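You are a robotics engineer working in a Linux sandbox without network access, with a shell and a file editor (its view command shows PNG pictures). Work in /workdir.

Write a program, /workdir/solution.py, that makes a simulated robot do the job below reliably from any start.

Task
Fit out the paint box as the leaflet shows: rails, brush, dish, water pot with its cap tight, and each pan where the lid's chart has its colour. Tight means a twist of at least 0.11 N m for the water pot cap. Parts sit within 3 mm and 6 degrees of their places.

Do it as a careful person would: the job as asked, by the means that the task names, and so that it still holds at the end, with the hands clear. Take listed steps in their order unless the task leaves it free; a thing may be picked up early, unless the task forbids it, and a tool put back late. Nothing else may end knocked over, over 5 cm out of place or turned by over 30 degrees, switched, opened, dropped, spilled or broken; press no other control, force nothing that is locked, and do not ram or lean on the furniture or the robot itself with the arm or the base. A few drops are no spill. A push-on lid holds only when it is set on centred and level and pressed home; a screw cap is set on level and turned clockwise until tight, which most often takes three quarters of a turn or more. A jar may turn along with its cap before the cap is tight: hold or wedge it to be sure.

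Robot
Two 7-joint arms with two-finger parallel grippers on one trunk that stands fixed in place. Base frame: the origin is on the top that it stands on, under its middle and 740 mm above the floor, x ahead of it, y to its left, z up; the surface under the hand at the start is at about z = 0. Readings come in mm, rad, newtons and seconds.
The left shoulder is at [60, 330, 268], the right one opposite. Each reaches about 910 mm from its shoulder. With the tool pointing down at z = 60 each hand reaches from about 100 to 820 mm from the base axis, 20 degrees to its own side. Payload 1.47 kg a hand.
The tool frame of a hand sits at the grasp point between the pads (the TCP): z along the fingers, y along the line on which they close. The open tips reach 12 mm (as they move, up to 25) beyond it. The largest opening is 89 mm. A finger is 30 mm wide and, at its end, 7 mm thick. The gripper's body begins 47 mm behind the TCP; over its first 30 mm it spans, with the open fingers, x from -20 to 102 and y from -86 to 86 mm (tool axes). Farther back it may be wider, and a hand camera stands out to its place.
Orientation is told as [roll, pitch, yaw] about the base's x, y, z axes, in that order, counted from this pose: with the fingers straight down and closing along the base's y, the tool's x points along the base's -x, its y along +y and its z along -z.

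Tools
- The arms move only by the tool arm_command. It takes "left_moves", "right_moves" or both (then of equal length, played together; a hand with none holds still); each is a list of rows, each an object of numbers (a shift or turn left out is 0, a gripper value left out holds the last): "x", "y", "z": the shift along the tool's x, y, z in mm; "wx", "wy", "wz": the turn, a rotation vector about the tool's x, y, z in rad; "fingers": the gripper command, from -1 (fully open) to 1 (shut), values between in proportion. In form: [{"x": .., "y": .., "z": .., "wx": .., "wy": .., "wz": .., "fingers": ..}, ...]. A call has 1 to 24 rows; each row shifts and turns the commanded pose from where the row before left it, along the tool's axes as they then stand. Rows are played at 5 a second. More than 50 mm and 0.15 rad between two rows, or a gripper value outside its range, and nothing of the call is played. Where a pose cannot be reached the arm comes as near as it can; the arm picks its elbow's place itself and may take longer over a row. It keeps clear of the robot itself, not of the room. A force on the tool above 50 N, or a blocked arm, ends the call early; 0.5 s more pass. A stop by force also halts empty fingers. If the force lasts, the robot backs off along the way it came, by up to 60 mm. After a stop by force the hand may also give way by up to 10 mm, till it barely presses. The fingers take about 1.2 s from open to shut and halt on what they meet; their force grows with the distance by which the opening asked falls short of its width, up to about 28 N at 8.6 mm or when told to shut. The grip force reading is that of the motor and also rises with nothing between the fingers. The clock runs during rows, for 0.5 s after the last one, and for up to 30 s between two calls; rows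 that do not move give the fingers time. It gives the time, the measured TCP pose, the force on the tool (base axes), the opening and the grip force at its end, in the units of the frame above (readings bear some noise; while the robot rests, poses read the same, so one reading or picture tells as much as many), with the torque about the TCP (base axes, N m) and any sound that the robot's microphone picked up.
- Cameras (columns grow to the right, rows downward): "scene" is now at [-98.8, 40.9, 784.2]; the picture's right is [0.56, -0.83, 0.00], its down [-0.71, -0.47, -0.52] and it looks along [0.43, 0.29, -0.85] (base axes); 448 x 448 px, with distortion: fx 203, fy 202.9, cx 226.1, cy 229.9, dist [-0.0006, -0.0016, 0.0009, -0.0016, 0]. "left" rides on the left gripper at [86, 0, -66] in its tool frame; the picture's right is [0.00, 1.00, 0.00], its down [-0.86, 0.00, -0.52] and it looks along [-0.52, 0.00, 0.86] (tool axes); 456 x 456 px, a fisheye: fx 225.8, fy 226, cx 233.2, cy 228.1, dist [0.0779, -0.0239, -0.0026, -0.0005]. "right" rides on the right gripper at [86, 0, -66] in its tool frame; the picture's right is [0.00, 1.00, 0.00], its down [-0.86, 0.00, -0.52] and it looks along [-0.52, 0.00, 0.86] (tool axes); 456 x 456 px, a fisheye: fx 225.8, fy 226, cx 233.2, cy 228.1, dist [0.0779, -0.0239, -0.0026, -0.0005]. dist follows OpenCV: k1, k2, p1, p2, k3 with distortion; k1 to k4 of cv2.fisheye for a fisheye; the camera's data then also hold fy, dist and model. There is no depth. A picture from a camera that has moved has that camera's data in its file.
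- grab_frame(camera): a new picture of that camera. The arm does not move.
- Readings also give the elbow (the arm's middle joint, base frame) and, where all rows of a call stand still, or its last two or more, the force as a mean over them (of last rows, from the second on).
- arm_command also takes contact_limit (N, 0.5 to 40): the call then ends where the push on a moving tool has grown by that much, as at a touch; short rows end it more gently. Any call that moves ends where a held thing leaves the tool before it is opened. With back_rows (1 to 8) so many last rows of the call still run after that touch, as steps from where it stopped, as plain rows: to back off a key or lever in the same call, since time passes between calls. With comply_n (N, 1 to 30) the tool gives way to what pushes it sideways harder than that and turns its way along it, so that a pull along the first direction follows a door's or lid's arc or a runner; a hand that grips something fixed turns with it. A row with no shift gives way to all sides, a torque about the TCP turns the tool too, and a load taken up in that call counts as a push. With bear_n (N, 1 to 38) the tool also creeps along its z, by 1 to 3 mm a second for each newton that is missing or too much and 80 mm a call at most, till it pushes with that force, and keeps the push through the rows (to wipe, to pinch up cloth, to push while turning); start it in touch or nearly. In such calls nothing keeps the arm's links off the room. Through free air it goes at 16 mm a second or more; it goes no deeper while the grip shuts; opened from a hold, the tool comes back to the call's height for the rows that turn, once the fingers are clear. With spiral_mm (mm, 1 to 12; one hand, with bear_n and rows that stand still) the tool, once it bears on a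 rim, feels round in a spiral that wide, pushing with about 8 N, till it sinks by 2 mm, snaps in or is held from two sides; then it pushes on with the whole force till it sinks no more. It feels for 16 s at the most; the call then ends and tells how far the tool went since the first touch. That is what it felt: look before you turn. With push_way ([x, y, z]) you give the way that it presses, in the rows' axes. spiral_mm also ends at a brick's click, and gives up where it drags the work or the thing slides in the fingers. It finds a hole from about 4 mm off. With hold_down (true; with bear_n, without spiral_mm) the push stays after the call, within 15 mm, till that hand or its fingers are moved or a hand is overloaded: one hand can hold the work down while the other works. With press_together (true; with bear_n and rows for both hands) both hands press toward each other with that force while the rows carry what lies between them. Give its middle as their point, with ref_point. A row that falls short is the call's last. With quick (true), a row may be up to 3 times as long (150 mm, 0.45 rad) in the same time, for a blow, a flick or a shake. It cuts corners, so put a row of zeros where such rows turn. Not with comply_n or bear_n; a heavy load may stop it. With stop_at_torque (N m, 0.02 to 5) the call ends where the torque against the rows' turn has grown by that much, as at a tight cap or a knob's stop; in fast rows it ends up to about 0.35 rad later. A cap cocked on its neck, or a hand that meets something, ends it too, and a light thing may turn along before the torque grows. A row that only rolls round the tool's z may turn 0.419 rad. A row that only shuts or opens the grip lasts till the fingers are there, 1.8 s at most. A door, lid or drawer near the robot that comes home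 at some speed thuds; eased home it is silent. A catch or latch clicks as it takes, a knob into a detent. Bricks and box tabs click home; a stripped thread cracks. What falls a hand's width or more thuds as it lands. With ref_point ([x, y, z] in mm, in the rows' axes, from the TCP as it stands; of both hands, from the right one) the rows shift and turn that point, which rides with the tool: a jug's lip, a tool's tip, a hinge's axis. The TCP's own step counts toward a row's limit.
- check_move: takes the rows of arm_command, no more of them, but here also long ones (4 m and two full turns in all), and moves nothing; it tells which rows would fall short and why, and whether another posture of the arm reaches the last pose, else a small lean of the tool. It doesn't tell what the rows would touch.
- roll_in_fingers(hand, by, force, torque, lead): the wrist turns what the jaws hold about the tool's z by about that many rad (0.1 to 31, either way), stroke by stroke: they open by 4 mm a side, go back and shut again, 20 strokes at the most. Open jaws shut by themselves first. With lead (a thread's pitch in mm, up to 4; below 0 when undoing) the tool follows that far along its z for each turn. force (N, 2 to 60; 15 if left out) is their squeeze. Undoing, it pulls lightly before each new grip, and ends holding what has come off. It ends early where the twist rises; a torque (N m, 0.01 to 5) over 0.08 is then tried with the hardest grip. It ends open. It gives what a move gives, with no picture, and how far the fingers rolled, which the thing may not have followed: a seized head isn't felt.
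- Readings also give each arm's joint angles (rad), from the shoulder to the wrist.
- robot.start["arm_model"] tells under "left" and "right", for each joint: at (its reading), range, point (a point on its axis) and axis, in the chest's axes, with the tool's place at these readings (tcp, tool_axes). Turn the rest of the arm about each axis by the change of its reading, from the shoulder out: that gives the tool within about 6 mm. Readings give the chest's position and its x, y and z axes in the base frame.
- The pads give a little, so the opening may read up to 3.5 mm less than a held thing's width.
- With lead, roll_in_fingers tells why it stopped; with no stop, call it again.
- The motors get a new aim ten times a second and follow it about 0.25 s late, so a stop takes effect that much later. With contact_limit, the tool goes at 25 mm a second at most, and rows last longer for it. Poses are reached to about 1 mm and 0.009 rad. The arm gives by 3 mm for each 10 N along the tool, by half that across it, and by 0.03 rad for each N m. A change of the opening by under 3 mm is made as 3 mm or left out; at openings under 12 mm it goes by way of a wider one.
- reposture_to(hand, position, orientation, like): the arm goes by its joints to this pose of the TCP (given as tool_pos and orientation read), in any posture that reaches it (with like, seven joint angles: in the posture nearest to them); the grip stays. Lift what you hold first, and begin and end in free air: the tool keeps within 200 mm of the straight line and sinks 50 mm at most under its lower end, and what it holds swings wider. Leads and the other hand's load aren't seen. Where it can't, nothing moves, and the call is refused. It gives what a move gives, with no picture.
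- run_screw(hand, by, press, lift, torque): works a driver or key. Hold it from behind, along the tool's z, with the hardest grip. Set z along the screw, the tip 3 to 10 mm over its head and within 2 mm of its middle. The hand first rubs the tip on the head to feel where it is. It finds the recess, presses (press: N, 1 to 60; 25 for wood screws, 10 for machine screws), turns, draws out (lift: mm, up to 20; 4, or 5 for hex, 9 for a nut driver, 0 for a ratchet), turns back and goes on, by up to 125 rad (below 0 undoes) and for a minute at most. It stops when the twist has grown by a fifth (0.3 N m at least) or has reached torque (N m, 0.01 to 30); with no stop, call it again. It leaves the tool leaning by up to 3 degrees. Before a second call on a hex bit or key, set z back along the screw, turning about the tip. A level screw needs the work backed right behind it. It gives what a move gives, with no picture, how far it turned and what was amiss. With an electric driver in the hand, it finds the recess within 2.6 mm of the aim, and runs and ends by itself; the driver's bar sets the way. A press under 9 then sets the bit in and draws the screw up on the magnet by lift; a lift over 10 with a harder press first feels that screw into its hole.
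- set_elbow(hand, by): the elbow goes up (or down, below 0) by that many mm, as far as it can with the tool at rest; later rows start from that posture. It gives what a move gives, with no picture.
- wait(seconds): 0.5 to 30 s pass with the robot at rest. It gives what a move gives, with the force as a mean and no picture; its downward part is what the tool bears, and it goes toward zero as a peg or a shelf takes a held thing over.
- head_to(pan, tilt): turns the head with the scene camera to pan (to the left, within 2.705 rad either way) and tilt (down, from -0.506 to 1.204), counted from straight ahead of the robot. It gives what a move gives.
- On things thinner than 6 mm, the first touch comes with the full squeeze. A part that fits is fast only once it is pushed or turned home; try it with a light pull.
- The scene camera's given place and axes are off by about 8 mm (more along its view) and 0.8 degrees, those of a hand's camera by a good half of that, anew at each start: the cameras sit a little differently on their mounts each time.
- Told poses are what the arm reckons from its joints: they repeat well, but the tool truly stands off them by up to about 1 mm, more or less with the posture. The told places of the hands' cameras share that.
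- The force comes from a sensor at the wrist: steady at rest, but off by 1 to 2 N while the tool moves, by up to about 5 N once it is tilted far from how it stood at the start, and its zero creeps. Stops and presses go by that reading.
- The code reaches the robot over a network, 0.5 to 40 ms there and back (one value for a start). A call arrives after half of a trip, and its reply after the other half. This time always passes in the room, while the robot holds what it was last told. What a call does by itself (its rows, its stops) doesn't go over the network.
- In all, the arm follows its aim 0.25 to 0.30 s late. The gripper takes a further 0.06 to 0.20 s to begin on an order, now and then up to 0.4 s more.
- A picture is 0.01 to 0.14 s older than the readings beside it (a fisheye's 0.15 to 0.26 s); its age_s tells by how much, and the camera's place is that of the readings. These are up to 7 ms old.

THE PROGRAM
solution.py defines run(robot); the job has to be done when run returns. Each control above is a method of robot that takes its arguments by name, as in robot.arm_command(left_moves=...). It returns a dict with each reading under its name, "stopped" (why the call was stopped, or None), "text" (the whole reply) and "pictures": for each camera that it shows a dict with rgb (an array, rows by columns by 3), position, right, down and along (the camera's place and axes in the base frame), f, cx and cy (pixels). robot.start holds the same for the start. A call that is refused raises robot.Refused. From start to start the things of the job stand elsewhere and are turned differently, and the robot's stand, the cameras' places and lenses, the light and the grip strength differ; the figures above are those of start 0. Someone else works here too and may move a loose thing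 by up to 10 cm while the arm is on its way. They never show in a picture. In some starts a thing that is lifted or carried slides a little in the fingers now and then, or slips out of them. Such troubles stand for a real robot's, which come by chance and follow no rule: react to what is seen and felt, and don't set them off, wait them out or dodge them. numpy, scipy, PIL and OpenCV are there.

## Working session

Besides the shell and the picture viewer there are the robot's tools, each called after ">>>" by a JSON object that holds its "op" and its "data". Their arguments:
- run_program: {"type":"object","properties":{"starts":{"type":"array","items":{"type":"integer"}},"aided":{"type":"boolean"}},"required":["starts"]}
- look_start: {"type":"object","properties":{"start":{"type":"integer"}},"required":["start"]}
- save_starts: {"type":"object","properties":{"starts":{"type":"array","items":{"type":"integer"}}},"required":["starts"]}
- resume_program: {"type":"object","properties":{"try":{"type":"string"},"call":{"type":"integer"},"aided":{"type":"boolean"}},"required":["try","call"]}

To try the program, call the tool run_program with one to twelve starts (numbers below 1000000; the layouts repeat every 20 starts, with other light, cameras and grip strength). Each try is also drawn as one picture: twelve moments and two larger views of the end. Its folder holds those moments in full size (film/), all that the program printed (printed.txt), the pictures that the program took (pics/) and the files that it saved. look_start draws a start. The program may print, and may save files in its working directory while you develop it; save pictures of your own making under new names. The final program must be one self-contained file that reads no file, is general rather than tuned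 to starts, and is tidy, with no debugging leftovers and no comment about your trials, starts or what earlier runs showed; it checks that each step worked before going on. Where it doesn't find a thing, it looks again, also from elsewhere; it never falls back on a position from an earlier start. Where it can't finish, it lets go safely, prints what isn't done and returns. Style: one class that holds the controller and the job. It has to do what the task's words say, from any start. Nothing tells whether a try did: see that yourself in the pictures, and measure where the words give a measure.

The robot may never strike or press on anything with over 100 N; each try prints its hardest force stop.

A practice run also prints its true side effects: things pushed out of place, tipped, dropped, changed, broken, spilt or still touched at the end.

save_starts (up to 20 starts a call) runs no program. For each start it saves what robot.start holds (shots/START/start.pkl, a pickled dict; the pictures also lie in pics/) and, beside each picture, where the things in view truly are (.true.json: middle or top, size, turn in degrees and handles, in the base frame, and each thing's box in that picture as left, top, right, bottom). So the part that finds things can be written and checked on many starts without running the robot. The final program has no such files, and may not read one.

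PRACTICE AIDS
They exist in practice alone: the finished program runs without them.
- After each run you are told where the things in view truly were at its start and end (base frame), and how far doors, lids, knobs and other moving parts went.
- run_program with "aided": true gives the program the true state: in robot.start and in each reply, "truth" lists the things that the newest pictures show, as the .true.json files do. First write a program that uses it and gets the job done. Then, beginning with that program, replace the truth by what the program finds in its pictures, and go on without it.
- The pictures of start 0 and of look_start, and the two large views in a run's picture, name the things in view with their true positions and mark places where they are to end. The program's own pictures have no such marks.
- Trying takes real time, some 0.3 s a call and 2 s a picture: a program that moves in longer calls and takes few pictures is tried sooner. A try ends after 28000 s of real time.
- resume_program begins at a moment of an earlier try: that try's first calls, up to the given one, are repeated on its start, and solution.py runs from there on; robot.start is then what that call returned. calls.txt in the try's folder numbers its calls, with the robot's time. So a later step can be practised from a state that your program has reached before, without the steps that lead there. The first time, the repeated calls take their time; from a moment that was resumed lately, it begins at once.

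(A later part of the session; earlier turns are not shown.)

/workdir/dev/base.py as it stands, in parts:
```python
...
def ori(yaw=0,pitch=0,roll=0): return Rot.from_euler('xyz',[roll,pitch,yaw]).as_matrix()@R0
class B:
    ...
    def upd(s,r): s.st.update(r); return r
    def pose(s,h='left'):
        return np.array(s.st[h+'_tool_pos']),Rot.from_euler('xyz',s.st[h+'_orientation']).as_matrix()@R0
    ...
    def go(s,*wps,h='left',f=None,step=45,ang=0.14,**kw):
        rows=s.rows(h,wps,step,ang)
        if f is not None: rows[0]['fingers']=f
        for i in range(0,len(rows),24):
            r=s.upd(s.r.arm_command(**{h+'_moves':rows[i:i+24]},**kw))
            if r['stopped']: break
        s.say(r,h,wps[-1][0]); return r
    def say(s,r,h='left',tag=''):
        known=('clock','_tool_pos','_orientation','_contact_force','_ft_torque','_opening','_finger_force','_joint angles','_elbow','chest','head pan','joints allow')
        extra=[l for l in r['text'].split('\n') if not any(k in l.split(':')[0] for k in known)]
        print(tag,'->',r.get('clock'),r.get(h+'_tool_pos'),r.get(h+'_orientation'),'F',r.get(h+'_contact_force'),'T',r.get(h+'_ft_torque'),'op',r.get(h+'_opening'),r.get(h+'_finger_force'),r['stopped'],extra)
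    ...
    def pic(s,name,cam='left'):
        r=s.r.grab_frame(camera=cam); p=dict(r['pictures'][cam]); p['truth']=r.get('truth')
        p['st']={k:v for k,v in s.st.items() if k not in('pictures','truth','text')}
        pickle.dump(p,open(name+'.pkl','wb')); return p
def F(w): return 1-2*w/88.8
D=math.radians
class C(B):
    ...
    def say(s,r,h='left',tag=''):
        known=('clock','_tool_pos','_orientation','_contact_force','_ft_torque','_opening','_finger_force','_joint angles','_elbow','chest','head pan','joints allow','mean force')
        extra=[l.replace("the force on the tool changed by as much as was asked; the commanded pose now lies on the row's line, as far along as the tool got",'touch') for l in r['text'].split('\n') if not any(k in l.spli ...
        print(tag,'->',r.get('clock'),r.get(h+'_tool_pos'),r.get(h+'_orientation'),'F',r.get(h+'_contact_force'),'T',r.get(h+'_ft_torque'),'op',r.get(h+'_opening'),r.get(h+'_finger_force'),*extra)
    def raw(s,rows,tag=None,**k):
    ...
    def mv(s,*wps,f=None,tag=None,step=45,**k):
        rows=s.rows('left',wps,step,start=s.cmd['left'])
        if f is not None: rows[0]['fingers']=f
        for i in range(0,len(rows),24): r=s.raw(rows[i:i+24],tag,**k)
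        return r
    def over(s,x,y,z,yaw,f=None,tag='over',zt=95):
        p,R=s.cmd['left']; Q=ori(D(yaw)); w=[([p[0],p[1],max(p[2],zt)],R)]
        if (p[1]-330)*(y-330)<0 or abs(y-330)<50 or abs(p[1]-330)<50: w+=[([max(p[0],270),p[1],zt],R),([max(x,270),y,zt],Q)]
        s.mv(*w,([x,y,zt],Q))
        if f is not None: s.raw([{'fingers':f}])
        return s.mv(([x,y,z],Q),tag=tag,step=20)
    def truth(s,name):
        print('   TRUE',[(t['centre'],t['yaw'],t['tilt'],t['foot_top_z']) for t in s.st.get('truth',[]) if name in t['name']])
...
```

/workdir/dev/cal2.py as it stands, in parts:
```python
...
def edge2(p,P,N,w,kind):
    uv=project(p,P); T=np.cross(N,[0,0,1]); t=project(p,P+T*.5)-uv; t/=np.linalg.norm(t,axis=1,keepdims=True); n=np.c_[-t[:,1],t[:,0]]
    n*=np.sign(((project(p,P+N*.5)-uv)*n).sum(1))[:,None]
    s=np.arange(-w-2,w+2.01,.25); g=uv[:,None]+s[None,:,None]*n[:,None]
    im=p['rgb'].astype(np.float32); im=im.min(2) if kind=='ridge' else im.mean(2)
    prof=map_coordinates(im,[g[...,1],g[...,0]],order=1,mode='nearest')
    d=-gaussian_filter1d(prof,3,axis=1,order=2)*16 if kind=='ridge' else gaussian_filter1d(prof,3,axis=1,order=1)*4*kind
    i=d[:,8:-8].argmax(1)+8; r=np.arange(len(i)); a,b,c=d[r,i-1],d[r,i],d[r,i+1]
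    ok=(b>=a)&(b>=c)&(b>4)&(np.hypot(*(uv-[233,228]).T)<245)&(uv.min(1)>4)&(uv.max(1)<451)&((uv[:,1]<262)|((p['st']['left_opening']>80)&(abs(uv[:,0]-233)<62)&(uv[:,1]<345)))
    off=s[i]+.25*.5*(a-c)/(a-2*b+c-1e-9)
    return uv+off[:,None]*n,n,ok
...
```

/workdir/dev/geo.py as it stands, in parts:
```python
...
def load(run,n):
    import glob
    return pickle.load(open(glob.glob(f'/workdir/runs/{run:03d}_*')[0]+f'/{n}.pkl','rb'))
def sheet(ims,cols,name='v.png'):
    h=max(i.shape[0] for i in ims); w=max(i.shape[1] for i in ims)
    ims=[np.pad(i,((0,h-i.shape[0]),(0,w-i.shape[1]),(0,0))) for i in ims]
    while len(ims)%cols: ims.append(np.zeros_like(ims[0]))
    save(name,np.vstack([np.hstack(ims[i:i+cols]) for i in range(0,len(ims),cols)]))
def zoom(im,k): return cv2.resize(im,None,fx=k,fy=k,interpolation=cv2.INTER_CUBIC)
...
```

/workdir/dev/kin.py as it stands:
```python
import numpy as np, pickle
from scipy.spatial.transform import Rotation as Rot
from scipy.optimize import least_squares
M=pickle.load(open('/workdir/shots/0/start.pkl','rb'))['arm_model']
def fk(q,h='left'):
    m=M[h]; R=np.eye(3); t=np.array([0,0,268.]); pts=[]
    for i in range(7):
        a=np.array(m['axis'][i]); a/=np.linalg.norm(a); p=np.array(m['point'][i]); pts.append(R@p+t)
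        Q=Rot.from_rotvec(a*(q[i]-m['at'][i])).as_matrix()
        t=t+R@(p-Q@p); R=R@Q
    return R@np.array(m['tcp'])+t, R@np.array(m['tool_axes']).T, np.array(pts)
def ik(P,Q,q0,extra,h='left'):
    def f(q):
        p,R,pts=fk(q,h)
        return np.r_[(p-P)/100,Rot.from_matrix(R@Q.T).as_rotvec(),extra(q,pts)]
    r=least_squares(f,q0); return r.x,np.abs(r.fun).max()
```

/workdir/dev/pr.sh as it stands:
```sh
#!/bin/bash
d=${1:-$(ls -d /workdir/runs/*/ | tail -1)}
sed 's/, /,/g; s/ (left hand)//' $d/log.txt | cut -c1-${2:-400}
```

```bash
cd /workdir; dev/pr.sh | grep -v '^up'
```

```text
[400,-250,320] -> 2.1 [400.0,-250.3,319.3] [0.0,0.0,-0.002] F [0.0,0.1,-0.1] T [-0.02,0.0,0.0] op 88.8 0.0
[330,450,330] -> 4.5 [330.6,449.6,329.9] [0.002,0.003,-1.047] F [0.2,-0.1,0.3] T [0.01,0.02,0.01] op 88.8 0.0
== rail
over -> 14.7 [328.2,630.0,40.1] [-0.004,0.0,-1.571] F [0.0,0.2,0.3] T [-0.02,-0.01,0.0] op 45.6 0.1
grip -> 16.6 [327.7,629.9,40.0] [-0.004,0.0,-1.571] F [-0.2,0.0,0.4] T [0.0,-0.05,0.0] op 36.0 27.5
over -> 19.7 [258.2,423.5,55.9] [0.004,0.0,-1.569] F [-0.1,0.2,-0.2] T [-0.03,-0.02,0.0] op 36.0 27.8
   TRUE [([259.0,423.0,32.0],-90.0,0,[25.0,39.0]),([328.0,150.0,16.0],-90.0,0,[9.0,23.0])]
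down -> 21.9 [257.8,423.9,43.9] [0.002,0.0,-1.571] F [0.2,0.2,1.9] T [0.07,0.02,-0.02] op 36.0 27.4 stopped in row 8: touch
   TRUE [([259.0,424.0,20.0],-90.0,0,[13.0,27.0]),([328.0,150.0,16.0],-90.0,0,[9.0,23.0])]
bear -> 23.5 [258.0,424.0,43.8] [0.0,0.0,-1.571] F [-1.5,-1.2,8.7] T [0.01,0.08,-0.01] op 36.0 27.2
   TRUE [([259.0,424.0,20.0],-90.0,0,[13.0,27.0]),([328.0,150.0,16.0],-90.0,0,[9.0,23.0])]
open -> 25.4 [257.9,424.0,43.8] [0.002,0.0,-1.571] F [-0.1,-0.4,0.2] T [0.07,-0.01,0.01] op 40.0 0.1
   TRUE [([259.0,424.0,20.0],-90.0,0,[13.0,27.0]),([328.0,150.0,16.0],-90.0,0,[9.0,23.0])]
== rail
over -> 31.4 [328.0,149.6,40.0] [-0.003,0.002,-1.572] F [0.0,-0.2,0.4] T [0.03,-0.01,0.01] op 46.0 0.1
grip -> 33.1 [328.0,149.7,39.6] [-0.002,0.002,-1.572] F [0.1,0.1,0.4] T [-0.01,0.03,0.01] op 36.0 27.3
over -> 37.0 [197.9,423.9,56.5] [0.002,0.002,-1.572] F [-0.1,0.0,-0.4] T [0.01,-0.01,0.0] op 36.0 26.9
   TRUE [([259.0,424.0,20.0],-90.0,0,[13.0,27.0]),([199.0,425.0,33.0],-90.0,0,[26.0,40.0])]
down -> 38.7 [198.0,424.0,48.8] [0.002,0.002,-1.572] F [-0.1,-0.6,0.2] T [0.02,0.0,0.01] op 36.0 26.8 stopped in row 6: touch
   TRUE [([259.0,424.0,20.0],-90.0,0,[13.0,27.0]),([199.0,424.0,25.0],-90.0,0,[18.0,32.0])]
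bear -> 40.3 [198.5,423.8,43.4] [-0.002,0.002,-1.573] F [-2.2,-1.9,14.1] T [-0.05,0.09,0.03] op 36.0 26.9
   TRUE [([259.0,424.0,20.0],-90.0,0,[13.0,27.0]),([199.0,424.0,20.0],-90.0,0,[13.0,27.0])]
open -> 41.7 [198.5,423.8,43.4] [-0.002,0.002,-1.573] F [-0.3,-0.1,0.3] T [0.02,-0.05,0.01] op 40.0 0.0
   TRUE [([259.0,424.0,20.0],-90.0,0,[13.0,27.0]),([199.0,424.0,20.0],-90.0,0,[13.0,27.0])]
== brush
over -> 47.3 [399.8,634.9,43.7] [-0.004,0.0,-1.573] F [-0.1,-0.1,0.0] T [0.03,-0.02,0.01] op 21.1 0.1
grip -> 48.7 [399.7,634.9,43.6] [-0.004,0.0,-1.573] F [-0.1,0.1,0.1] T [0.01,-0.02,0.01] op 10.8 27.6
over -> 52.0 [227.7,428.7,62.0] [0.002,0.0,-1.571] F [0.1,-0.1,0.3] T [0.01,0.01,0.01] op 10.8 28.2
   TRUE [([229.0,423.0,42.0],-90.0,0,[36.0,47.0])]
down -> 53.8 [228.1,428.2,53.7] [0.002,0.0,-1.571] F [-0.1,-0.3,0.6] T [0.05,0.0,0.01] op 10.8 27.6 stopped in row 6: touch
   TRUE [([229.0,423.0,33.0],-90.0,0,[27.0,39.0])]
bear -> 55.4 [228.3,428.3,53.6] [0.0,0.0,-1.571] F [-1.8,-1.0,10.4] T [0.02,0.06,0.01] op 10.8 27.7
   TRUE [([229.0,423.0,33.0],-90.0,0,[27.0,38.0])]
spiral -> 63.7 [225.0,427.8,53.2] [0.026,0.0,-1.572] F [0.3,0.1,0.7] T [-0.02,0.0,0.01] op 10.8 28.0 the left tool went since the first touch: [-3.2,-0.8,-0.1] stopped in row 5: it sank and bears again,or is held from two sides; the commanded pose is now the measured one
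   TRUE [([226.0,422.0,33.0],-90.0,1,[27.0,39.0])]
open -> 64.7 [224.9,427.8,53.1] [0.026,0.0,-1.572] F [0.0,0.3,0.0] T [-0.02,0.01,0.0] op 14.8 0.2
   TRUE [([226.0,422.0,33.0],-90.0,0,[28.0,39.0])]
== yellow p
over -> 69.8 [255.7,589.3,40.5] [0.026,-0.003,-1.572] F [0.0,0.3,-0.1] T [-0.03,-0.01,0.01] op 39.6 0.0
grip -> 71.0 [255.7,589.3,41.4] [0.026,-0.003,-1.572] F [0.1,0.5,1.3] T [-0.02,0.0,0.01] op 30.0 28.2
over -> 73.5 [257.3,477.2,66.2] [0.024,-0.004,-1.572] F [-0.1,0.0,-0.3] T [0.01,-0.02,0.0] op 30.0 28.1
   TRUE [([259.0,478.0,40.0],-90.0,0,[34.0,46.0])]
down -> 75.2 [257.6,476.9,59.3] [0.026,-0.003,-1.573] F [-0.1,-0.2,1.1] T [0.02,0.01,0.0] op 30.0 27.9 stopped in row 6: touch
   TRUE [([259.0,477.0,33.0],-90.0,0,[27.0,39.0])]
bear -> 76.8 [258.3,477.3,58.9] [0.03,-0.002,-1.572] F [-2.3,-0.9,12.3] T [-0.01,-0.1,-0.01] op 30.0 27.8
   TRUE [([260.0,478.0,33.0],-90.0,0,[26.0,39.0])]
spiral -> 87.1 [257.9,477.4,55.4] [-0.005,0.005,-1.55] F [-0.7,-0.1,1.6] T [0.0,-0.04,0.0] op 30.0 27.4 the left tool went since the first touch: [-0.4,0.3,-3.6] stopped in row 5: it sank and bears again,or is held from two sides; the commanded pose is now the measured one
   TRUE [([258.0,478.0,29.0],-89.0,2,[22.0,35.0])]
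open -> 88.2 [257.8,477.4,55.3] [-0.005,0.005,-1.55] F [-0.2,0.1,0.3] T [0.0,-0.04,0.01] op 34.0 0.1
   TRUE [([258.0,478.0,29.0],-89.0,0,[23.0,35.0])]
== orange
over -> 94.7 [197.8,100.2,44.7] [-0.011,0.011,-1.548] F [0.2,-0.4,1.0] T [0.04,0.03,0.02] op 40.0 0.0 stops so far: 1,the hardest at 50 N stopped in row 3: the force on the tool passed its limit at 50 N (the readings are from after the stop); the commanded pose is now the measured one
grip -> 96.1 [198.2,99.8,45.3] [-0.011,0.011,-1.55] F [0.2,0.3,4.1] T [-0.02,0.05,0.0] op 0.0 22.1 stops so far: 1,the hardest at 50 N
over -> 97.9 [201.8,99.5,65.0] [-0.009,0.009,-1.548] F [0.2,-0.2,0.0] T [0.03,0.03,0.02] op 0.0 22.4 stops so far: 1,the hardest at 50 N
   TRUE [([185.0,100.0,15.0],-90.0,0,[9.0,21.0])]
down -> 100.1 [201.6,99.4,49.3] [-0.009,0.009,-1.548] F [-0.1,0.1,-0.3] T [0.0,-0.01,0.01] op 0.0 21.9 stops so far: 1,the hardest at 50 N
   TRUE [([185.0,100.0,15.0],-90.0,0,[9.0,21.0])]
bear -> 101.7 [201.9,99.4,45.3] [-0.009,0.009,-1.55] F [-0.9,2.1,10.4] T [0.0,0.03,-0.01] op 0.0 22.0 stops so far: 1,the hardest at 50 N
   TRUE [([185.0,100.0,15.0],-90.0,0,[9.0,21.0])]
open -> 103.5 [201.9,99.4,45.6] [-0.011,0.007,-1.548] F [0.1,0.0,0.8] T [0.02,0.01,0.03] op 34.0 0.0 stops so far: 1,the hardest at 50 N
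   TRUE [([180.0,100.0,15.0],-90.0,0,[9.0,21.0])]
== brown
over -> 107.8 [216.3,48.5,89.3] [-0.009,-0.004,-1.541] F [0.3,0.0,0.1] T [0.01,0.05,0.01] op 40.0 0.0 left hand out of reach,approached as far as the arm can: row 1 (row 1: joint 1 at its end (1 is at the shoulder); short by 13.0 mm and 0.017 rad) stops so far: 1,the hardest at 50 N
grip -> 109.2 [216.0,48.7,89.2] [-0.009,-0.004,-1.541] F [0.2,0.2,0.2] T [-0.01,0.04,0.02] op 0.0 22.5 stops so far: 1,the hardest at 50 N
over -> 112.9 [154.0,254.1,114.1] [-0.011,-0.002,-1.541] F [-0.1,0.1,-0.1] T [0.0,-0.01,0.01] op 0.0 22.8 stops so far: 1,the hardest at 50 N
   TRUE [([254.0,190.0,15.0],-90.0,0,[9.0,21.0])]
down -> 115.1 [153.9,253.8,98.4] [-0.011,-0.002,-1.541] F [-0.1,0.2,0.0] T [-0.03,-0.01,0.02] op 0.0 22.8 stops so far: 1,the hardest at 50 N
   TRUE [([254.0,190.0,15.0],-90.0,0,[9.0,21.0])]
bear -> 116.7 [153.8,253.5,80.1] [-0.011,-0.002,-1.541] F [0.0,0.1,0.1] T [-0.01,0.01,0.02] op 0.0 22.3 stops so far: 1,the hardest at 50 N
   TRUE [([254.0,190.0,15.0],-90.0,0,[9.0,21.0])]
spiral -> 129.2 [153.2,253.8,43.2] [-0.009,-0.002,-1.543] F [0.2,0.0,-0.1] T [0.02,0.03,0.01] op 0.0 22.6 left hand out of reach,approached as far as the arm can: row 5 (row 5: the arm would meet the robot's body; short by 0.0 mm and 0.0 rad) stops so far: 1,the hardest at 50 N
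   TRUE [([254.0,190.0,15.0],-90.0,0,[9.0,21.0])]
open -> 130.6 [153.2,253.8,43.2] [-0.009,-0.002,-1.543] F [0.2,0.1,0.0] T [0.0,0.02,0.02] op 34.0 0.0 stops so far: 1,the hardest at 50 N
   TRUE [([254.0,190.0,15.0],-90.0,0,[9.0,21.0])]
== black
over -> 137.9 [248.8,680.3,39.3] [-0.002,-0.005,-3.107] F [-0.3,0.2,0.3] T [-0.02,-0.04,0.01] op 28.8 0.0 stops so far: 1,the hardest at 50 N
grip -> 139.3 [248.8,680.5,39.7] [-0.004,-0.005,-3.107] F [-0.1,0.0,0.1] T [0.01,-0.02,0.02] op 0.0 22.4 stops so far: 1,the hardest at 50 N
over -> 143.4 [267.7,370.1,63.6] [-0.005,-0.005,-3.107] F [-0.3,0.1,0.3] T [0.0,-0.05,0.01] op 0.0 22.7 stops so far: 1,the hardest at 50 N
   TRUE [([189.0,680.0,15.0],-90.0,0,[9.0,21.0])]
down -> 145.6 [268.0,369.9,51.3] [-0.005,-0.003,-3.107] F [-0.1,0.0,1.0] T [0.01,0.0,0.02] op 0.0 22.4 stops so far: 1,the hardest at 50 N stopped in row 8: touch
   TRUE [([189.0,680.0,15.0],-90.0,0,[9.0,21.0])]
bear -> 147.2 [268.3,370.0,50.8] [-0.005,-0.002,-3.107] F [-2.1,-0.1,12.3] T [0.03,-0.02,0.01] op 0.0 22.0 stops so far: 1,the hardest at 50 N
   TRUE [([189.0,680.0,15.0],-90.0,0,[9.0,21.0])]
open -> 149.4 [268.2,370.6,52.1] [-0.005,-0.002,-3.107] F [0.5,1.3,2.8] T [0.05,-0.01,0.03] op 22.8 0.1 stops so far: 1,the hardest at 50 N
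   TRUE [([189.0,680.0,15.0],-90.0,0,[9.0,21.0])]
== dish
over -> 155.9 [484.1,82.8,36.7] [-0.005,-0.009,-3.109] F [0.1,0.1,0.0] T [0.0,0.03,0.02] op 60.0 0.0 stops so far: 1,the hardest at 50 N
grip -> 157.7 [484.8,83.4,36.6] [-0.005,-0.007,-3.107] F [0.0,0.2,0.0] T [-0.03,0.01,0.02] op 0.0 21.4 stops so far: 1,the hardest at 50 N
over -> 161.8 [270.2,317.3,55.7] [-0.007,-0.008,-3.107] F [-0.1,0.0,0.3] T [0.01,-0.01,0.02] op 0.0 21.3 stops so far: 1,the hardest at 50 N
   TRUE [([405.0,75.0,17.0],-90.0,0,[9.0,24.0])]
down -> 163.9 [270.6,316.8,43.3] [-0.007,-0.008,-3.107] F [-0.2,0.4,0.6] T [-0.05,-0.02,0.02] op 0.0 20.8 stops so far: 1,the hardest at 50 N stopped in row 8: touch
   TRUE [([405.0,75.0,17.0],-90.0,0,[9.0,24.0])]
bear -> 165.5 [270.5,316.8,43.2] [-0.007,-0.005,-3.106] F [-3.2,0.7,13.0] T [-0.03,-0.11,0.03] op 0.0 21.9 stops so far: 1,the hardest at 50 N
   TRUE [([405.0,75.0,17.0],-90.0,0,[9.0,24.0])]
open -> 167.5 [270.4,317.6,42.9] [-0.014,-0.004,-3.105] F [0.6,3.3,-0.7] T [0.03,-0.04,0.03] op 53.5 0.0 stops so far: 1,the hardest at 50 N
   TRUE [([405.0,75.0,17.0],-90.0,0,[9.0,24.0])]
== square water
over -> 174.7 [479.5,205.6,48.9] [0.039,0.005,-1.538] F [-11.6,0.4,20.6] T [0.1,-1.76,0.14] op 51.1 2.2 stops so far: 1,the hardest at 50 N
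grip -> 176.1 [480.0,207.6,40.1] [-0.011,0.003,-1.532] F [-0.2,0.0,0.0] T [0.01,-0.03,0.02] op 0.0 21.6 stops so far: 1,the hardest at 50 N
over -> 179.3 [328.9,318.7,57.7] [-0.01,0.003,-1.536] F [-0.1,0.1,0.1] T [0.01,-0.02,0.02] op 0.0 22.1 stops so far: 1,the hardest at 50 N
   TRUE [([404.0,200.0,24.0],-90.0,0,[9.0,38.0])]
down -> 181.5 [328.9,318.9,45.7] [-0.009,0.003,-1.534] F [0.2,0.1,0.7] T [0.0,0.01,0.01] op 0.0 21.8 stops so far: 1,the hardest at 50 N stopped in row 8: touch
   TRUE [([404.0,200.0,24.0],-90.0,0,[9.0,38.0])]
bear -> 183.0 [329.3,318.8,43.7] [-0.007,0.005,-1.534] F [-0.4,2.3,11.8] T [-0.01,0.05,0.0] op 0.0 21.8 stops so far: 1,the hardest at 50 N
   TRUE [([404.0,200.0,24.0],-90.0,0,[9.0,38.0])]
open -> 185.7 [330.6,318.7,45.8] [-0.004,0.002,-1.536] F [3.8,0.4,-1.0] T [-0.01,-0.1,-0.01] op 43.9 0.1 stops so far: 1,the hardest at 50 N
   TRUE [([404.0,200.0,24.0],-90.0,0,[9.0,38.0])]
== cap
over -> 191.3 [482.0,147.6,34.0] [-0.011,0.005,-1.538] F [0.1,0.2,0.4] T [-0.02,0.02,0.03] op 40.0 0.0 stops so far: 1,the hardest at 50 N
grip -> 192.9 [482.8,148.5,34.0] [-0.011,0.005,-1.538] F [0.0,0.2,0.1] T [-0.02,0.01,0.03] op 0.0 22.8 stops so far: 1,the hardest at 50 N
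over -> 196.2 [329.1,318.9,75.3] [-0.007,0.004,-1.538] F [-0.1,0.0,0.1] T [0.01,-0.02,0.02] op 0.0 22.4 stops so far: 1,the hardest at 50 N
   TRUE [([404.0,140.0,14.0],-90.0,0,[9.0,19.0])]
down -> 198.4 [328.6,319.0,58.9] [-0.007,0.004,-1.538] F [0.0,0.0,0.4] T [0.0,0.0,0.02] op 0.0 23.0 stops so far: 1,the hardest at 50 N
   TRUE [([404.0,140.0,14.0],-90.0,0,[9.0,19.0])]
bear -> 200.0 [329.4,318.8,43.7] [-0.005,0.005,-1.538] F [-1.1,0.7,9.9] T [-0.03,0.0,0.04] op 0.0 22.6 stops so far: 1,the hardest at 50 N
   TRUE [([404.0,140.0,14.0],-90.0,0,[9.0,19.0])]
roll -> 220.4 [329.5,319.0,46.7] [-0.012,0.007,-1.016] F [-0.1,0.1,0.2] T [0.0,-0.02,0.02] op 0.0 22.5 stops so far: 1,the hardest at 50 N fingers rolled: 2.618 strokes: 2 stopped: the grip shut on nothing
   TRUE [([404.0,140.0,14.0],-90.0,0,[9.0,19.0])]
over -> 224.1 [229.1,400.2,110.0] [0.002,0.0,-1.572] F [0.1,-0.1,0.2] T [0.02,0.0,0.01] op 0.0 22.7 stops so far: 1,the hardest at 50 N
```

```bash
cd /workdir; cat >> dev/kin.py <<'E'
def swivel(pts):
    s,e,w=pts[0],pts[3],pts[5]; u=(w-s)/np.linalg.norm(w-s); side=np.cross([0,0,1],u); side/=np.linalg.norm(side); up=np.cross(u,side)
    return np.arctan2((e-s)@side,(e-s)@up)
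def posture(P,Q,sw=0.5):
    az=np.arctan2(P[1]-330,P[0]-60); yaw=np.arctan2(-Q[1,0],-Q[0,0])
    q7=(yaw-az+.7+np.pi)%(2*np.pi)-np.pi
    return ik(np.array(P,float),Q,[-az-1.5,.5,1.6,2.4,2.5,-.9,q7],lambda q,pts:[swivel(pts)-sw])
E
python3 -c "
import sys; sys.path.insert(0,'dev')
from kin import *; from base import ori
np.set_printoptions(precision=2,suppress=True,linewidth=200)
T={'dish':(198,319,180),'panF5':(198,371,180),'panF4':(198,397,180),'panF1':(198,479,-90),'railF':(198,425,-90),'purple':(190,220,-90),'orange':(170,30,-90),'black':(170,750,-90),'black':(190,680,-90),'brush':(400,630,-90),'dish0':(405,75,180)}
for sw in (0.35,0.6):
  for n,(x,y,yaw) in T.items():
    print(n.ljust(7),*[posture([x,y,z],ori(np.radians(yaw)),sw)[0] for z in (40,100,220)])
"; cat > /tmp/a.py <<'E'
import sys; sys.path.insert(0,'/workdir/dev')
from cal1 import *
m=np.load('/tmp/m0b.npy')
sheet([zoom(gam(load(7,'end')['rgb'][90:290,140:320]),5),zoom(gam(load(5,'c9')['rgb'][190:310,180:280]),8)],2)
E
python3 /tmp/a.py
```

```text
dish    [-1.78  0.43  2.2   2.97  2.44 -0.55 -2.06] [-2.12  0.57  2.51  2.88  2.68 -0.79 -2.34] [-2.34  0.73  2.76  2.64  2.87 -1.2  -2.53]
panF5   [-2.12  0.42  2.16  2.95  2.43 -0.55 -2.44] [-2.47  0.55  2.48  2.86  2.67 -0.79 -2.72] [-2.7   0.7   2.74  2.62  2.87 -1.2  -2.9 ]
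panF4   [-2.23  0.4   2.09  2.91  2.43 -0.55 -2.62] [-2.6   0.52  2.44  2.83  2.66 -0.78 -2.89] [-2.85  0.67  2.72  2.6   2.86 -1.18 -3.08]
panF1   [-2.26  0.35  1.69  2.74  2.44 -0.56 -1.52] [-2.71  0.4   2.13  2.67  2.64 -0.76 -1.74] [-3.08  0.51  2.54  2.46  2.83 -1.13 -1.92]
railF   [-2.3   0.38  1.98  2.86  2.43 -0.55 -1.23] [-2.69  0.48  2.36  2.79  2.66 -0.77 -1.48] [-2.97  0.62  2.67  2.56  2.85 -1.17 -1.67]
purple  [-0.97  0.38  1.96  2.85  2.43 -0.55  0.07] [-1.38  0.47  2.34  2.78  2.65 -0.77 -0.18] [-1.66  0.61  2.66  2.55  2.85 -1.16 -0.37]
orange  [ 0.49  0.45  0.91  2.28  2.55 -0.66  0.27] [ 0.25  0.37  1.17  2.24  2.66 -0.81  0.17] [-0.2   0.31  1.65  2.07  2.8  -1.13  0.04]
black   [-1.75  0.55  0.72  2.05  2.6  -0.73 -2.27] [-1.88  0.46  0.86  2.02  2.68 -0.87 -2.34] [-2.12  0.35  1.13  1.85  2.79 -1.16 -2.44]
brush   [-1.07  0.74  0.53  1.66  2.68 -0.87 -1.92] [-1.11  0.65  0.59  1.63  2.72 -0.99 -1.95] [-1.15  0.54  0.67  1.44  2.8  -1.27 -2.02]
dish0   [ 0.24  0.68  0.58  1.79  2.66 -0.82 -2.08] [ 0.18  0.59  0.66  1.75  2.71 -0.95 -2.13] [ 0.1   0.47  0.78  1.58  2.8  -1.23 -2.21]
dish    [-1.56  0.68  2.05  3.03  2.16 -0.74 -1.71] [-1.78  0.79  2.32  2.93  2.44 -0.94 -1.97] [-1.94  0.88  2.6   2.67  2.72 -1.3  -2.19]
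panF5   [-1.91  0.67  2.02  3.01  2.15 -0.74 -2.09] [-2.14  0.77  2.29  2.91  2.44 -0.94 -2.35] [-2.3   0.86  2.58  2.65  2.71 -1.29 -2.57]
panF4   [-2.04  0.66  1.97  2.98  2.15 -0.73 -2.27] [-2.28  0.74  2.25  2.88  2.42 -0.93 -2.53] [-2.46  0.83  2.55  2.63  2.7  -1.28 -2.75]
panF1   [-2.23  0.61  1.73  2.8   2.14 -0.73 -1.18] [-2.48  0.64  2.02  2.72  2.38 -0.9  -1.4 ] [-2.72  0.69  2.36  2.49  2.64 -1.23 -1.62]
railF   [-2.14  0.64  1.9   2.93  2.14 -0.73 -0.88] [-2.39  0.71  2.19  2.84  2.41 -0.91 -1.13] [-2.59  0.79  2.5   2.59  2.68 -1.26 -1.35]
purple  [-0.83  0.63  1.89  2.92  2.14 -0.73  0.42] [-1.07  0.7   2.18  2.83  2.41 -0.91  0.17] [-1.28  0.78  2.49  2.58  2.68 -1.26 -0.05]
orange  [ 0.27  0.64  1.23  2.34  2.23 -0.8   0.58] [ 0.1   0.59  1.44  2.28  2.38 -0.93  0.45] [-0.14  0.53  1.75  2.09  2.58 -1.21  0.29]
black   [-1.99  0.71  1.06  2.1   2.29 -0.85 -1.99] [-2.1   0.64  1.2   2.05  2.4  -0.97 -2.08] [-2.26  0.55  1.44  1.87  2.57 -1.24 -2.21]
brush   [-1.26  0.85  0.85  1.7   2.38 -0.96 -1.69] [-1.31  0.77  0.93  1.66  2.45 -1.08 -1.74] [-1.34  0.66  1.03  1.47  2.57 -1.34 -1.84]
dish0   [ 0.03  0.8   0.91  1.83  2.36 -0.92 -1.84] [-0.04  0.72  1.01  1.79  2.44 -1.04 -1.9 ] [-0.11  0.61  1.14  1.6   2.57 -1.3  -2.01]
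```

View /workdir/pics/v.png

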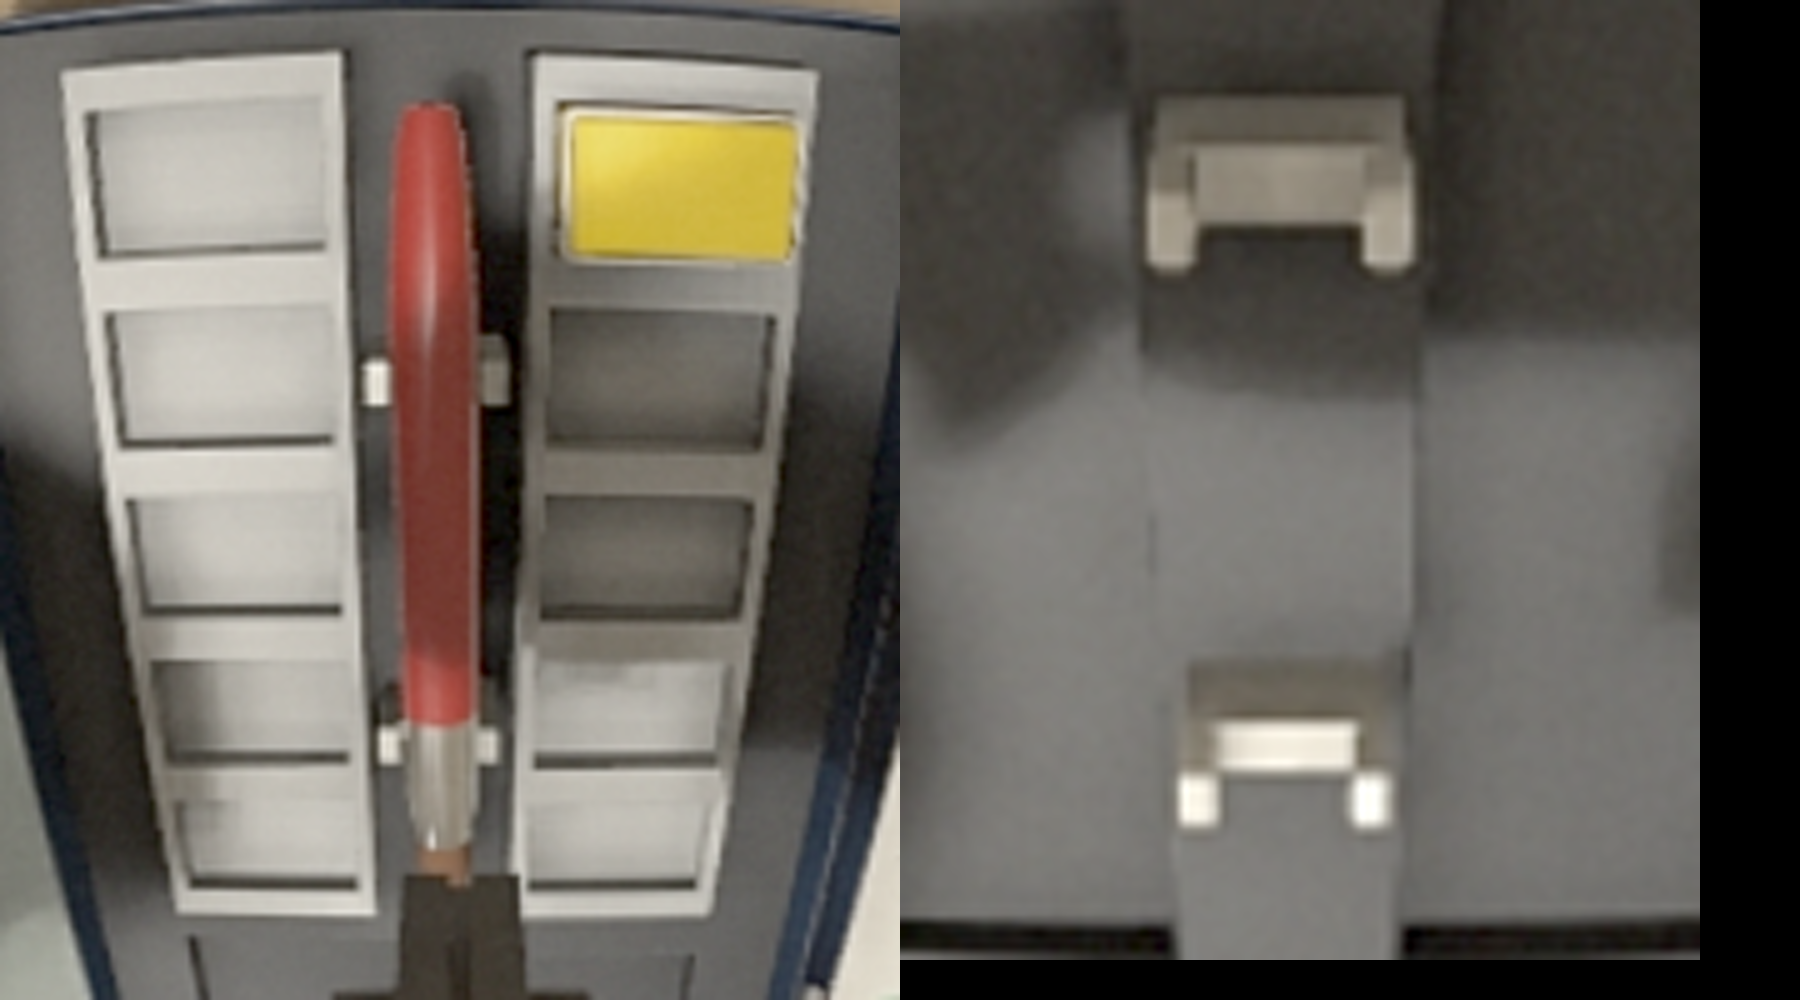

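```bash
cd /workdir; cat > solution.py <<'E'
import sys,time; sys.path.insert(0,'/workdir/dev')
from base import *
from kin import posture
def run(robot):
    b=C(robot); t0=time.time()
    def rep(P,yaw,tag=None):
        q=posture(P,ori(yaw),.6)[0]; t=time.time(); c=b.st['clock']; q0=np.array(b.st['left_joint angles'])
        r=b.upd(robot.reposture_to(hand='left',position=list(map(float,P)),orientation=[0,0,float(yaw)],like=q.tolist())); b.cmd['left']=(np.array(P,float),ori(yaw))
        if tag: print('rep',round(time.time()-t,1),round(r['clock']-c,1),'drift',np.abs(q0-q).max().round(2),np.abs(r['left_joint angles']-q).max().round(2),np.round(b.pose()[0]-P,1))
    def T(name): return [t for t in b.st['truth'] if name in t['name']]
    b.go(([400,-250,320],ori(0)),h='right'); b.go(([330,450,330],ori(D(-30))))
    for i,(P,yaw) in enumerate([([330,400,260],0),([320,620,190],0),([320,160,190],0),([350,400,130],0),([330,420,130],80),([300,370,130],-90),([270,390,130],-170),([350,420,80],-90),([240,350,80],-90)]):
        rep(P,D(yaw)); b.pic(f'c{i}')
    def job(name,src,z,w,dst,zd,yaw=-90,push=10,dy=0):
        print('==',name); n=name.split()[-1 if 'water' in name else 0]+(str(src[1]) if name=='rail' else '')
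        b.over(*src,95,yaw,F(w+12),tag=None); rep([*src,z+28],D(yaw),1); b.pic(n+'_hover')
        t=min(T(name),key=lambda t:np.hypot(*(np.array(t['centre'][:2])-src)))
        if np.hypot(*(np.array(t['centre'][:2])-src))>3: print('MOVED',t); return
        b.mv(([src[0],src[1]+dy,z],ori(D(yaw))),step=15)
        b.raw([{'fingers':1}]); b.pic(n+'_grip')
        r=b.over(*dst,95,yaw,tag=None); rep([*dst,zd+28],D(yaw),1); b.pic(n+'_above'); b.truth(name)
        if b.st['left_opening']<w-4: print('LOST'); return
        b.mv(([*dst,zd+9],ori(D(yaw))),step=10)
        b.raw([{'z':2}]*7,'down',contact_limit=3)
        for rad in (.9,1.5,2.2):
            if b.pose()[0][2]<zd+1.5: break
            b.raw([{}]*3,'bear',bear_n=8); b.truth(name)
            a=np.arange(11)*np.pi/5; pts=np.vstack([[0,0],rad*np.c_[np.cos(a),np.sin(a)],[0,0]])
            b.raw([{'x':float(x),'y':float(y)} for x,y in np.diff(pts,axis=0)],f'wiggle {rad}',bear_n=3)
            if name=='cap': break
        b.raw([{}]*3,'press',bear_n=push); b.truth(name)
        if name=='cap':
            b.pic('cap_on')
            for k in range(6):
                r=b.raw([{'wz':.13}]*4,'turn',bear_n=5,stop_at_torque=.15); b.truth(name)
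                if r['stopped'] or abs(r['left_joint angles'][6])>2.6: break
            b.say(b.upd(robot.roll_in_fingers(hand='left',by=12,force=15,torque=0.16,lead=2.5)),tag='roll'); b.cmd['left']=b.pose()
        else: b.raw([{'fingers':F(w+4)}],'open' if w!=30 else None)
        b.raw([{'z':-14}]*2); b.pic(n+'_after'); b.truth(name)
    job('rail',(328,630),42,36,(258,423.5),46)
    job('rail',(328,150),42,36,(198,423.5),46)
    job('brush',(400,630),44,11,(228,428.5),54,dy=5)
    S={'yellow p':(255,590),'orange':(190,100),'red p':(190,620),'pink':(255,130),'purple':(190,220),'blue':(255,650),'teal':(190,160),'green':(190,560),'brown':(255,190),'black':(190,680)}
    for i in (4,3,2,1,0,9,8,7,6,5):
        n=list(S)[i]; job(n,S[n],40.5,19 if i==9 else 30,(258-60*(i//5),477.5-27*(i%5)),54.5,-180 if i==9 else -90) if i!=9 else None
    job('dish',(405,75),41,50,(199,316),45,-180)
    job('square water',(405,200),43,40,(257,316),47)
    job('cap',(405,140),36.5,30,(257,316),64)
    b.over(230,380,110,-90,f=-1); b.pic('end'); print('real',time.time()-t0)
E
```

```text
(no output)
```

>>> {"op": "run_program", "data": {"starts": [17], "aided": true}}

```text
start 17: the program crashed; ended at 4 s after 3 calls; force stops 0; side effects: none; picture: runs/008_start17/film.png
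truly, at the start (base frame, mm): pan rail middle [328.0, 630.0, 16.0], turned -90.0 degrees; pan rail middle [328.0, 150.0, 16.0], turned -90.0 degrees; yellow paint pan middle [255.0, 590.0, 15.0], turned -90.0 degrees; orange paint pan middle [190.0, 100.0, 15.0], turned -90.0 degrees; red paint pan middle [190.0, 620.0, 15.0], turned -90.0 degrees; pink paint pan middle [255.0, 130.0, 15.0], turned -90.0 degrees; purple paint pan middle [190.0, 220.0, 15.0], turned -90.0 degrees; blue paint pan middle [255.0, 650.0, 15.0], turned -90.0 degrees; teal paint pan middle [190.0, 160.0, 15.0], turned -90.0 degrees; green paint pan middle [190.0, 560.0, 15.0], turned -90.0 degrees; brown paint pan middle [255.0, 190.0, 15.0], turned -90.0 degrees; black paint pan middle [190.0, 680.0, 15.0], turned -90.0 degrees; red travel brush middle [400.0, 630.0, 23.0], turned -90.0 degrees; square mixing dish middle [405.0, 75.0, 17.0], turned -90.0 degrees; square water pot middle [405.0, 200.0, 24.0], turned -90.0 degrees; water pot cap middle [405.0, 140.0, 14.0], turned -90.0 degrees
truly, at the end (base frame, mm): pan rail middle [328.0, 630.0, 16.0], turned -90.0 degrees; pan rail middle [328.0, 150.0, 16.0], turned -90.0 degrees; yellow paint pan middle [255.0, 590.0, 15.0], turned -90.0 degrees; orange paint pan middle [190.0, 100.0, 15.0], turned -90.0 degrees; red paint pan middle [190.0, 620.0, 15.0], turned -90.0 degrees; pink paint pan middle [255.0, 130.0, 15.0], turned -90.0 degrees; purple paint pan middle [190.0, 220.0, 15.0], turned -90.0 degrees; blue paint pan middle [255.0, 650.0, 15.0], turned -90.0 degrees; teal paint pan middle [190.0, 160.0, 15.0], turned -90.0 degrees; green paint pan middle [190.0, 560.0, 15.0], turned -90.0 degrees; brown paint pan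 middle [255.0, 190.0, 15.0], turned -90.0 degrees; black paint pan middle [190.0, 680.0, 15.0], turned -90.0 degrees; red travel brush middle [400.0, 630.0, 23.0], turned -90.0 degrees; square mixing dish middle [405.0, 75.0, 17.0], turned -90.0 degrees; square water pot middle [405.0, 200.0, 24.0], turned -90.0 degrees; water pot cap middle [405.0, 140.0, 14.0], turned -90.0 degrees
Traceback (most recent call last):
  File "solution.py", line 13, in run
    rep(P,D(yaw)); b.pic(f'c{i}')
    ~~~^^^^^^^^^^
  File "solution.py", line 8, in rep
    r=b.upd(robot.reposture_to(hand='left',position=list(map(float,P)),orientation=[0,0,float(yaw)],like=q.tolist())); b.cmd['left']=(np.array(P,float),ori(yaw))
            ~~~~~~~~~~~~~~~~~~^^^^^^^^^^^^^^^^^^^^^^^^^^^^^^^^^^^^^^^^^^^^^^^^^^^^^^^^^^^^^^^^^^^^^^^^^^^^^^^^^^^^^^
Refused: it found no way there; nothing moved
```

```bash
cd /workdir; dev/pr.sh | sed 's/ op [0-9.]* [0-9.]*//' | awk '/^== (red|orange|yellow|teal|blue|green)/{s=1} /^== (brown|dish|pink|purple)/{s=0} !s || /wiggle|==|LOST|MOVED/'
```

```text
[400,-250,320] -> 2.7 [400.5,-249.9,319.6] [0.0,0.0,0.0] F [0.0,-0.1,0.0] T [0.01,0.0,0.01]
[330,450,330] -> 4.0 [329.4,449.8,329.9] [-0.001,-0.005,-0.525] F [0.0,0.0,0.5] T [0.0,0.01,-0.01]
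```

```bash
cd /workdir; python3 -c "
import sys; sys.path.insert(0,'dev')
from kin import *; from base import ori
np.set_printoptions(precision=2,suppress=True,linewidth=200)
g=posture([330,400,260],ori(0),.6)[0]; print(g)
for a in ([-0.3,-0.55,0.05,2.3,0.03,1.35,2.4],[-1.237, -0.581, 0.52, 2.196, 0.279, 1.47, 2.0]):
  for t in np.linspace(0,1,9):
    p,R,pts=fk(a+(g-a)*t); print(t,p.round(),R[:,2],pts[3].round(),pts[5].round())
"; python3 -c "
import pickle
for s in range(20):
    d=pickle.load(open(f'/workdir/shots/{s}/start.pkl','rb')); print(d['left_joint angles'],d['right_tool_pos'],d['right_orientation']) if s in (3,7,12,13,17,19,5,14) else 0"
```

```text
[-1.88  0.55  2.06  2.15  2.64 -1.31  0.4 ]
0.0 [380. 406. 317.] [ 0.04  0.01 -1.  ] [-43. 295. 545.] [297. 384. 560.]
0.125 [484. 359. 307.] [ 0.29 -0.13 -0.95] [  5. 282. 557.] [345. 362. 524.]
0.25 [570. 344. 301.] [ 0.52 -0.21 -0.83] [ 50. 286. 562.] [385. 351. 481.]
0.375 [624. 367. 294.] [ 0.7  -0.16 -0.69] [ 87. 303. 563.] [414. 345. 441.]
0.5 [636. 418. 275.] [ 0.79  0.   -0.61] [113. 332. 561.] [431. 342. 414.]
0.625 [599. 465. 244.] [ 0.73  0.21 -0.65] [124. 368. 556.] [440. 341. 405.]
0.75 [524. 479. 215.] [ 0.53  0.31 -0.79] [119. 406. 550.] [439. 344. 418.]
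0.875 [429. 451. 214.] [ 0.26  0.23 -0.94] [ 99. 442. 541.] [428. 354. 454.]
1.0 [330. 400. 260.] [-0. -0. -1.] [ 64. 471. 530.] [400. 371. 507.]
0.0 [349. 501. 330.] [-0. -0. -1.] [ 44. 206. 538.] [298. 446. 577.]
0.125 [471. 495. 310.] [ 0.31 -0.06 -0.95] [ 71. 236. 550.] [346. 453. 531.]
0.25 [562. 495. 307.] [ 0.58 -0.08 -0.81] [ 91. 269. 558.] [383. 452. 488.]
0.375 [610. 513. 308.] [ 0.76 -0.01 -0.65] [104. 304. 561.] [408. 443. 454.]
0.5 [614. 538. 296.] [ 0.81  0.14 -0.57] [111. 340. 561.] [425. 427. 432.]
0.625 [578. 549. 265.] [ 0.73  0.3  -0.62] [109. 375. 558.] [433. 409. 427.]
0.75 [512. 525. 233.] [ 0.54  0.34 -0.77] [101. 409. 552.] [433. 391. 439.]
0.875 [426. 467. 225.] [ 0.28  0.22 -0.93] [ 86. 442. 543.] [423. 377. 467.]
1.0 [330. 400. 260.] [-0. -0. -1.] [ 64. 471. 530.] [400. 371. 507.]
[-0.627, -0.384, 0.066, 2.215, 0.026, 1.309, 2.571] [390.1, 31.9, 278.8] [0.0, 0.0, 0.002]
[-1.532, -0.255, -0.016, 2.19, -0.005, 1.206, 1.595] [387.5, 55.9, 312.6] [0.0, 0.0, 0.0]
[-0.665, -0.499, 0.243, 2.227, 0.117, 1.401, 2.672] [461.3, 39.6, 265.8] [0.0, 0.0, -0.002]
[-0.901, -0.607, 0.353, 2.178, 0.199, 1.539, 2.529] [497.3, 7.2, 286.7] [0.0, 0.0, 0.0]
[-0.492, -0.279, 0.079, 2.253, 0.023, 1.169, 2.716] [461.8, 22.1, 289.7] [0.0, 0.0, 0.001]
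[-1.508, -0.26, -0.037, 1.946, -0.01, 1.456, 1.6] [462.8, 11.5, 310.3] [0.0, -0.004, -0.002]
[-0.567, -0.396, 0.192, 2.157, 0.075, 1.375, 2.737] [386.8, 60.5, 304.2] [0.0, 0.0, 0.0]
[-0.649, -0.635, 0.279, 2.244, 0.164, 1.513, 2.71] [388.6, 50.9, 354.3] [0.003, 0.002, 0.0]
```

```bash
cd /workdir; python3 -c "
import sys; sys.path.insert(0,'dev')
from kin import *; from base import ori
np.set_printoptions(precision=2,suppress=True,linewidth=200)
g=posture([330,400,260],ori(0),.6)[0]; print(g)
for a in ([-0.5,-0.55,0.15,2.3,0.03,1.35,2.7],[-1.237, -0.581, 0.52, 2.196, 0.279, 1.47, 2.3]):
  for t in np.linspace(0,1,6):
    q=a+(g-a)*t; q[3]-=.4*np.sin(np.pi*t)
    p,R,pts=fk(q); print(round(t,2),p.round(),R[:,2],pts[3].round(),pts[5].round())
"
python3 - <<'E'
s=open('solution.py').read()
s=s.replace("from kin import posture","from kin import posture,fk")
s=s.replace("    for i,(P,yaw) in","""    a=np.array(b.st['left_joint angles']); g=posture([330,400,260],ori(0),.6)[0]
    for t in (.2,.4,.6,.8):
        q=a+(g-a)*t; q[3]-=.4*np.sin(np.pi*t); p,R,_=fk(q)
        r=b.upd(robot.reposture_to(hand='left',position=p.tolist(),orientation=Rot.from_matrix(R@R0).as_euler('xyz').tolist(),like=q.tolist())); print(r['clock'],np.round(r['left_joint angles']-q,2))
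    for i,(P,yaw) in""")
open('solution.py','w').write(s)
E
```

```text
[-1.88  0.55  2.06  2.15  2.64 -1.31  0.4 ]
0.0 [370. 440. 315.] [ 0.02  0.06 -1.  ] [-32. 271. 545.] [295. 397. 558.]
0.2 [586. 377. 419.] [ 0.61 -0.1  -0.79] [ 42. 275. 560.] [381. 365. 575.]
0.4 [693. 400. 508.] [ 0.93 -0.09 -0.36] [ 96. 309. 563.] [444. 358. 563.]
0.6 [677. 503. 454.] [ 0.92  0.24 -0.31] [120. 363. 558.] [471. 371. 534.]
0.8 [544. 507. 302.] [ 0.58  0.33 -0.74] [109. 422. 547.] [456. 380. 508.]
1.0 [330. 400. 260.] [-0. -0. -1.] [ 64. 471. 530.] [400. 371. 507.]
0.0 [349. 501. 330.] [-0. -0. -1.] [ 44. 206. 538.] [298. 446. 577.]
0.2 [581. 488. 426.] [ 0.63 -0.02 -0.77] [ 84. 255. 555.] [383. 437. 584.]
0.4 [675. 513. 528.] [ 0.95  0.04 -0.32] [106. 311. 561.] [435. 433. 579.]
0.6 [650. 581. 478.] [ 0.9   0.33 -0.27] [110. 368. 559.] [456. 430. 556.]
0.8 [534. 535. 317.] [ 0.59  0.35 -0.73] [ 96. 423. 549.] [446. 410. 525.]
1.0 [330. 400. 260.] [-0. -0. -1.] [ 64. 471. 530.] [400. 371. 507.]
```

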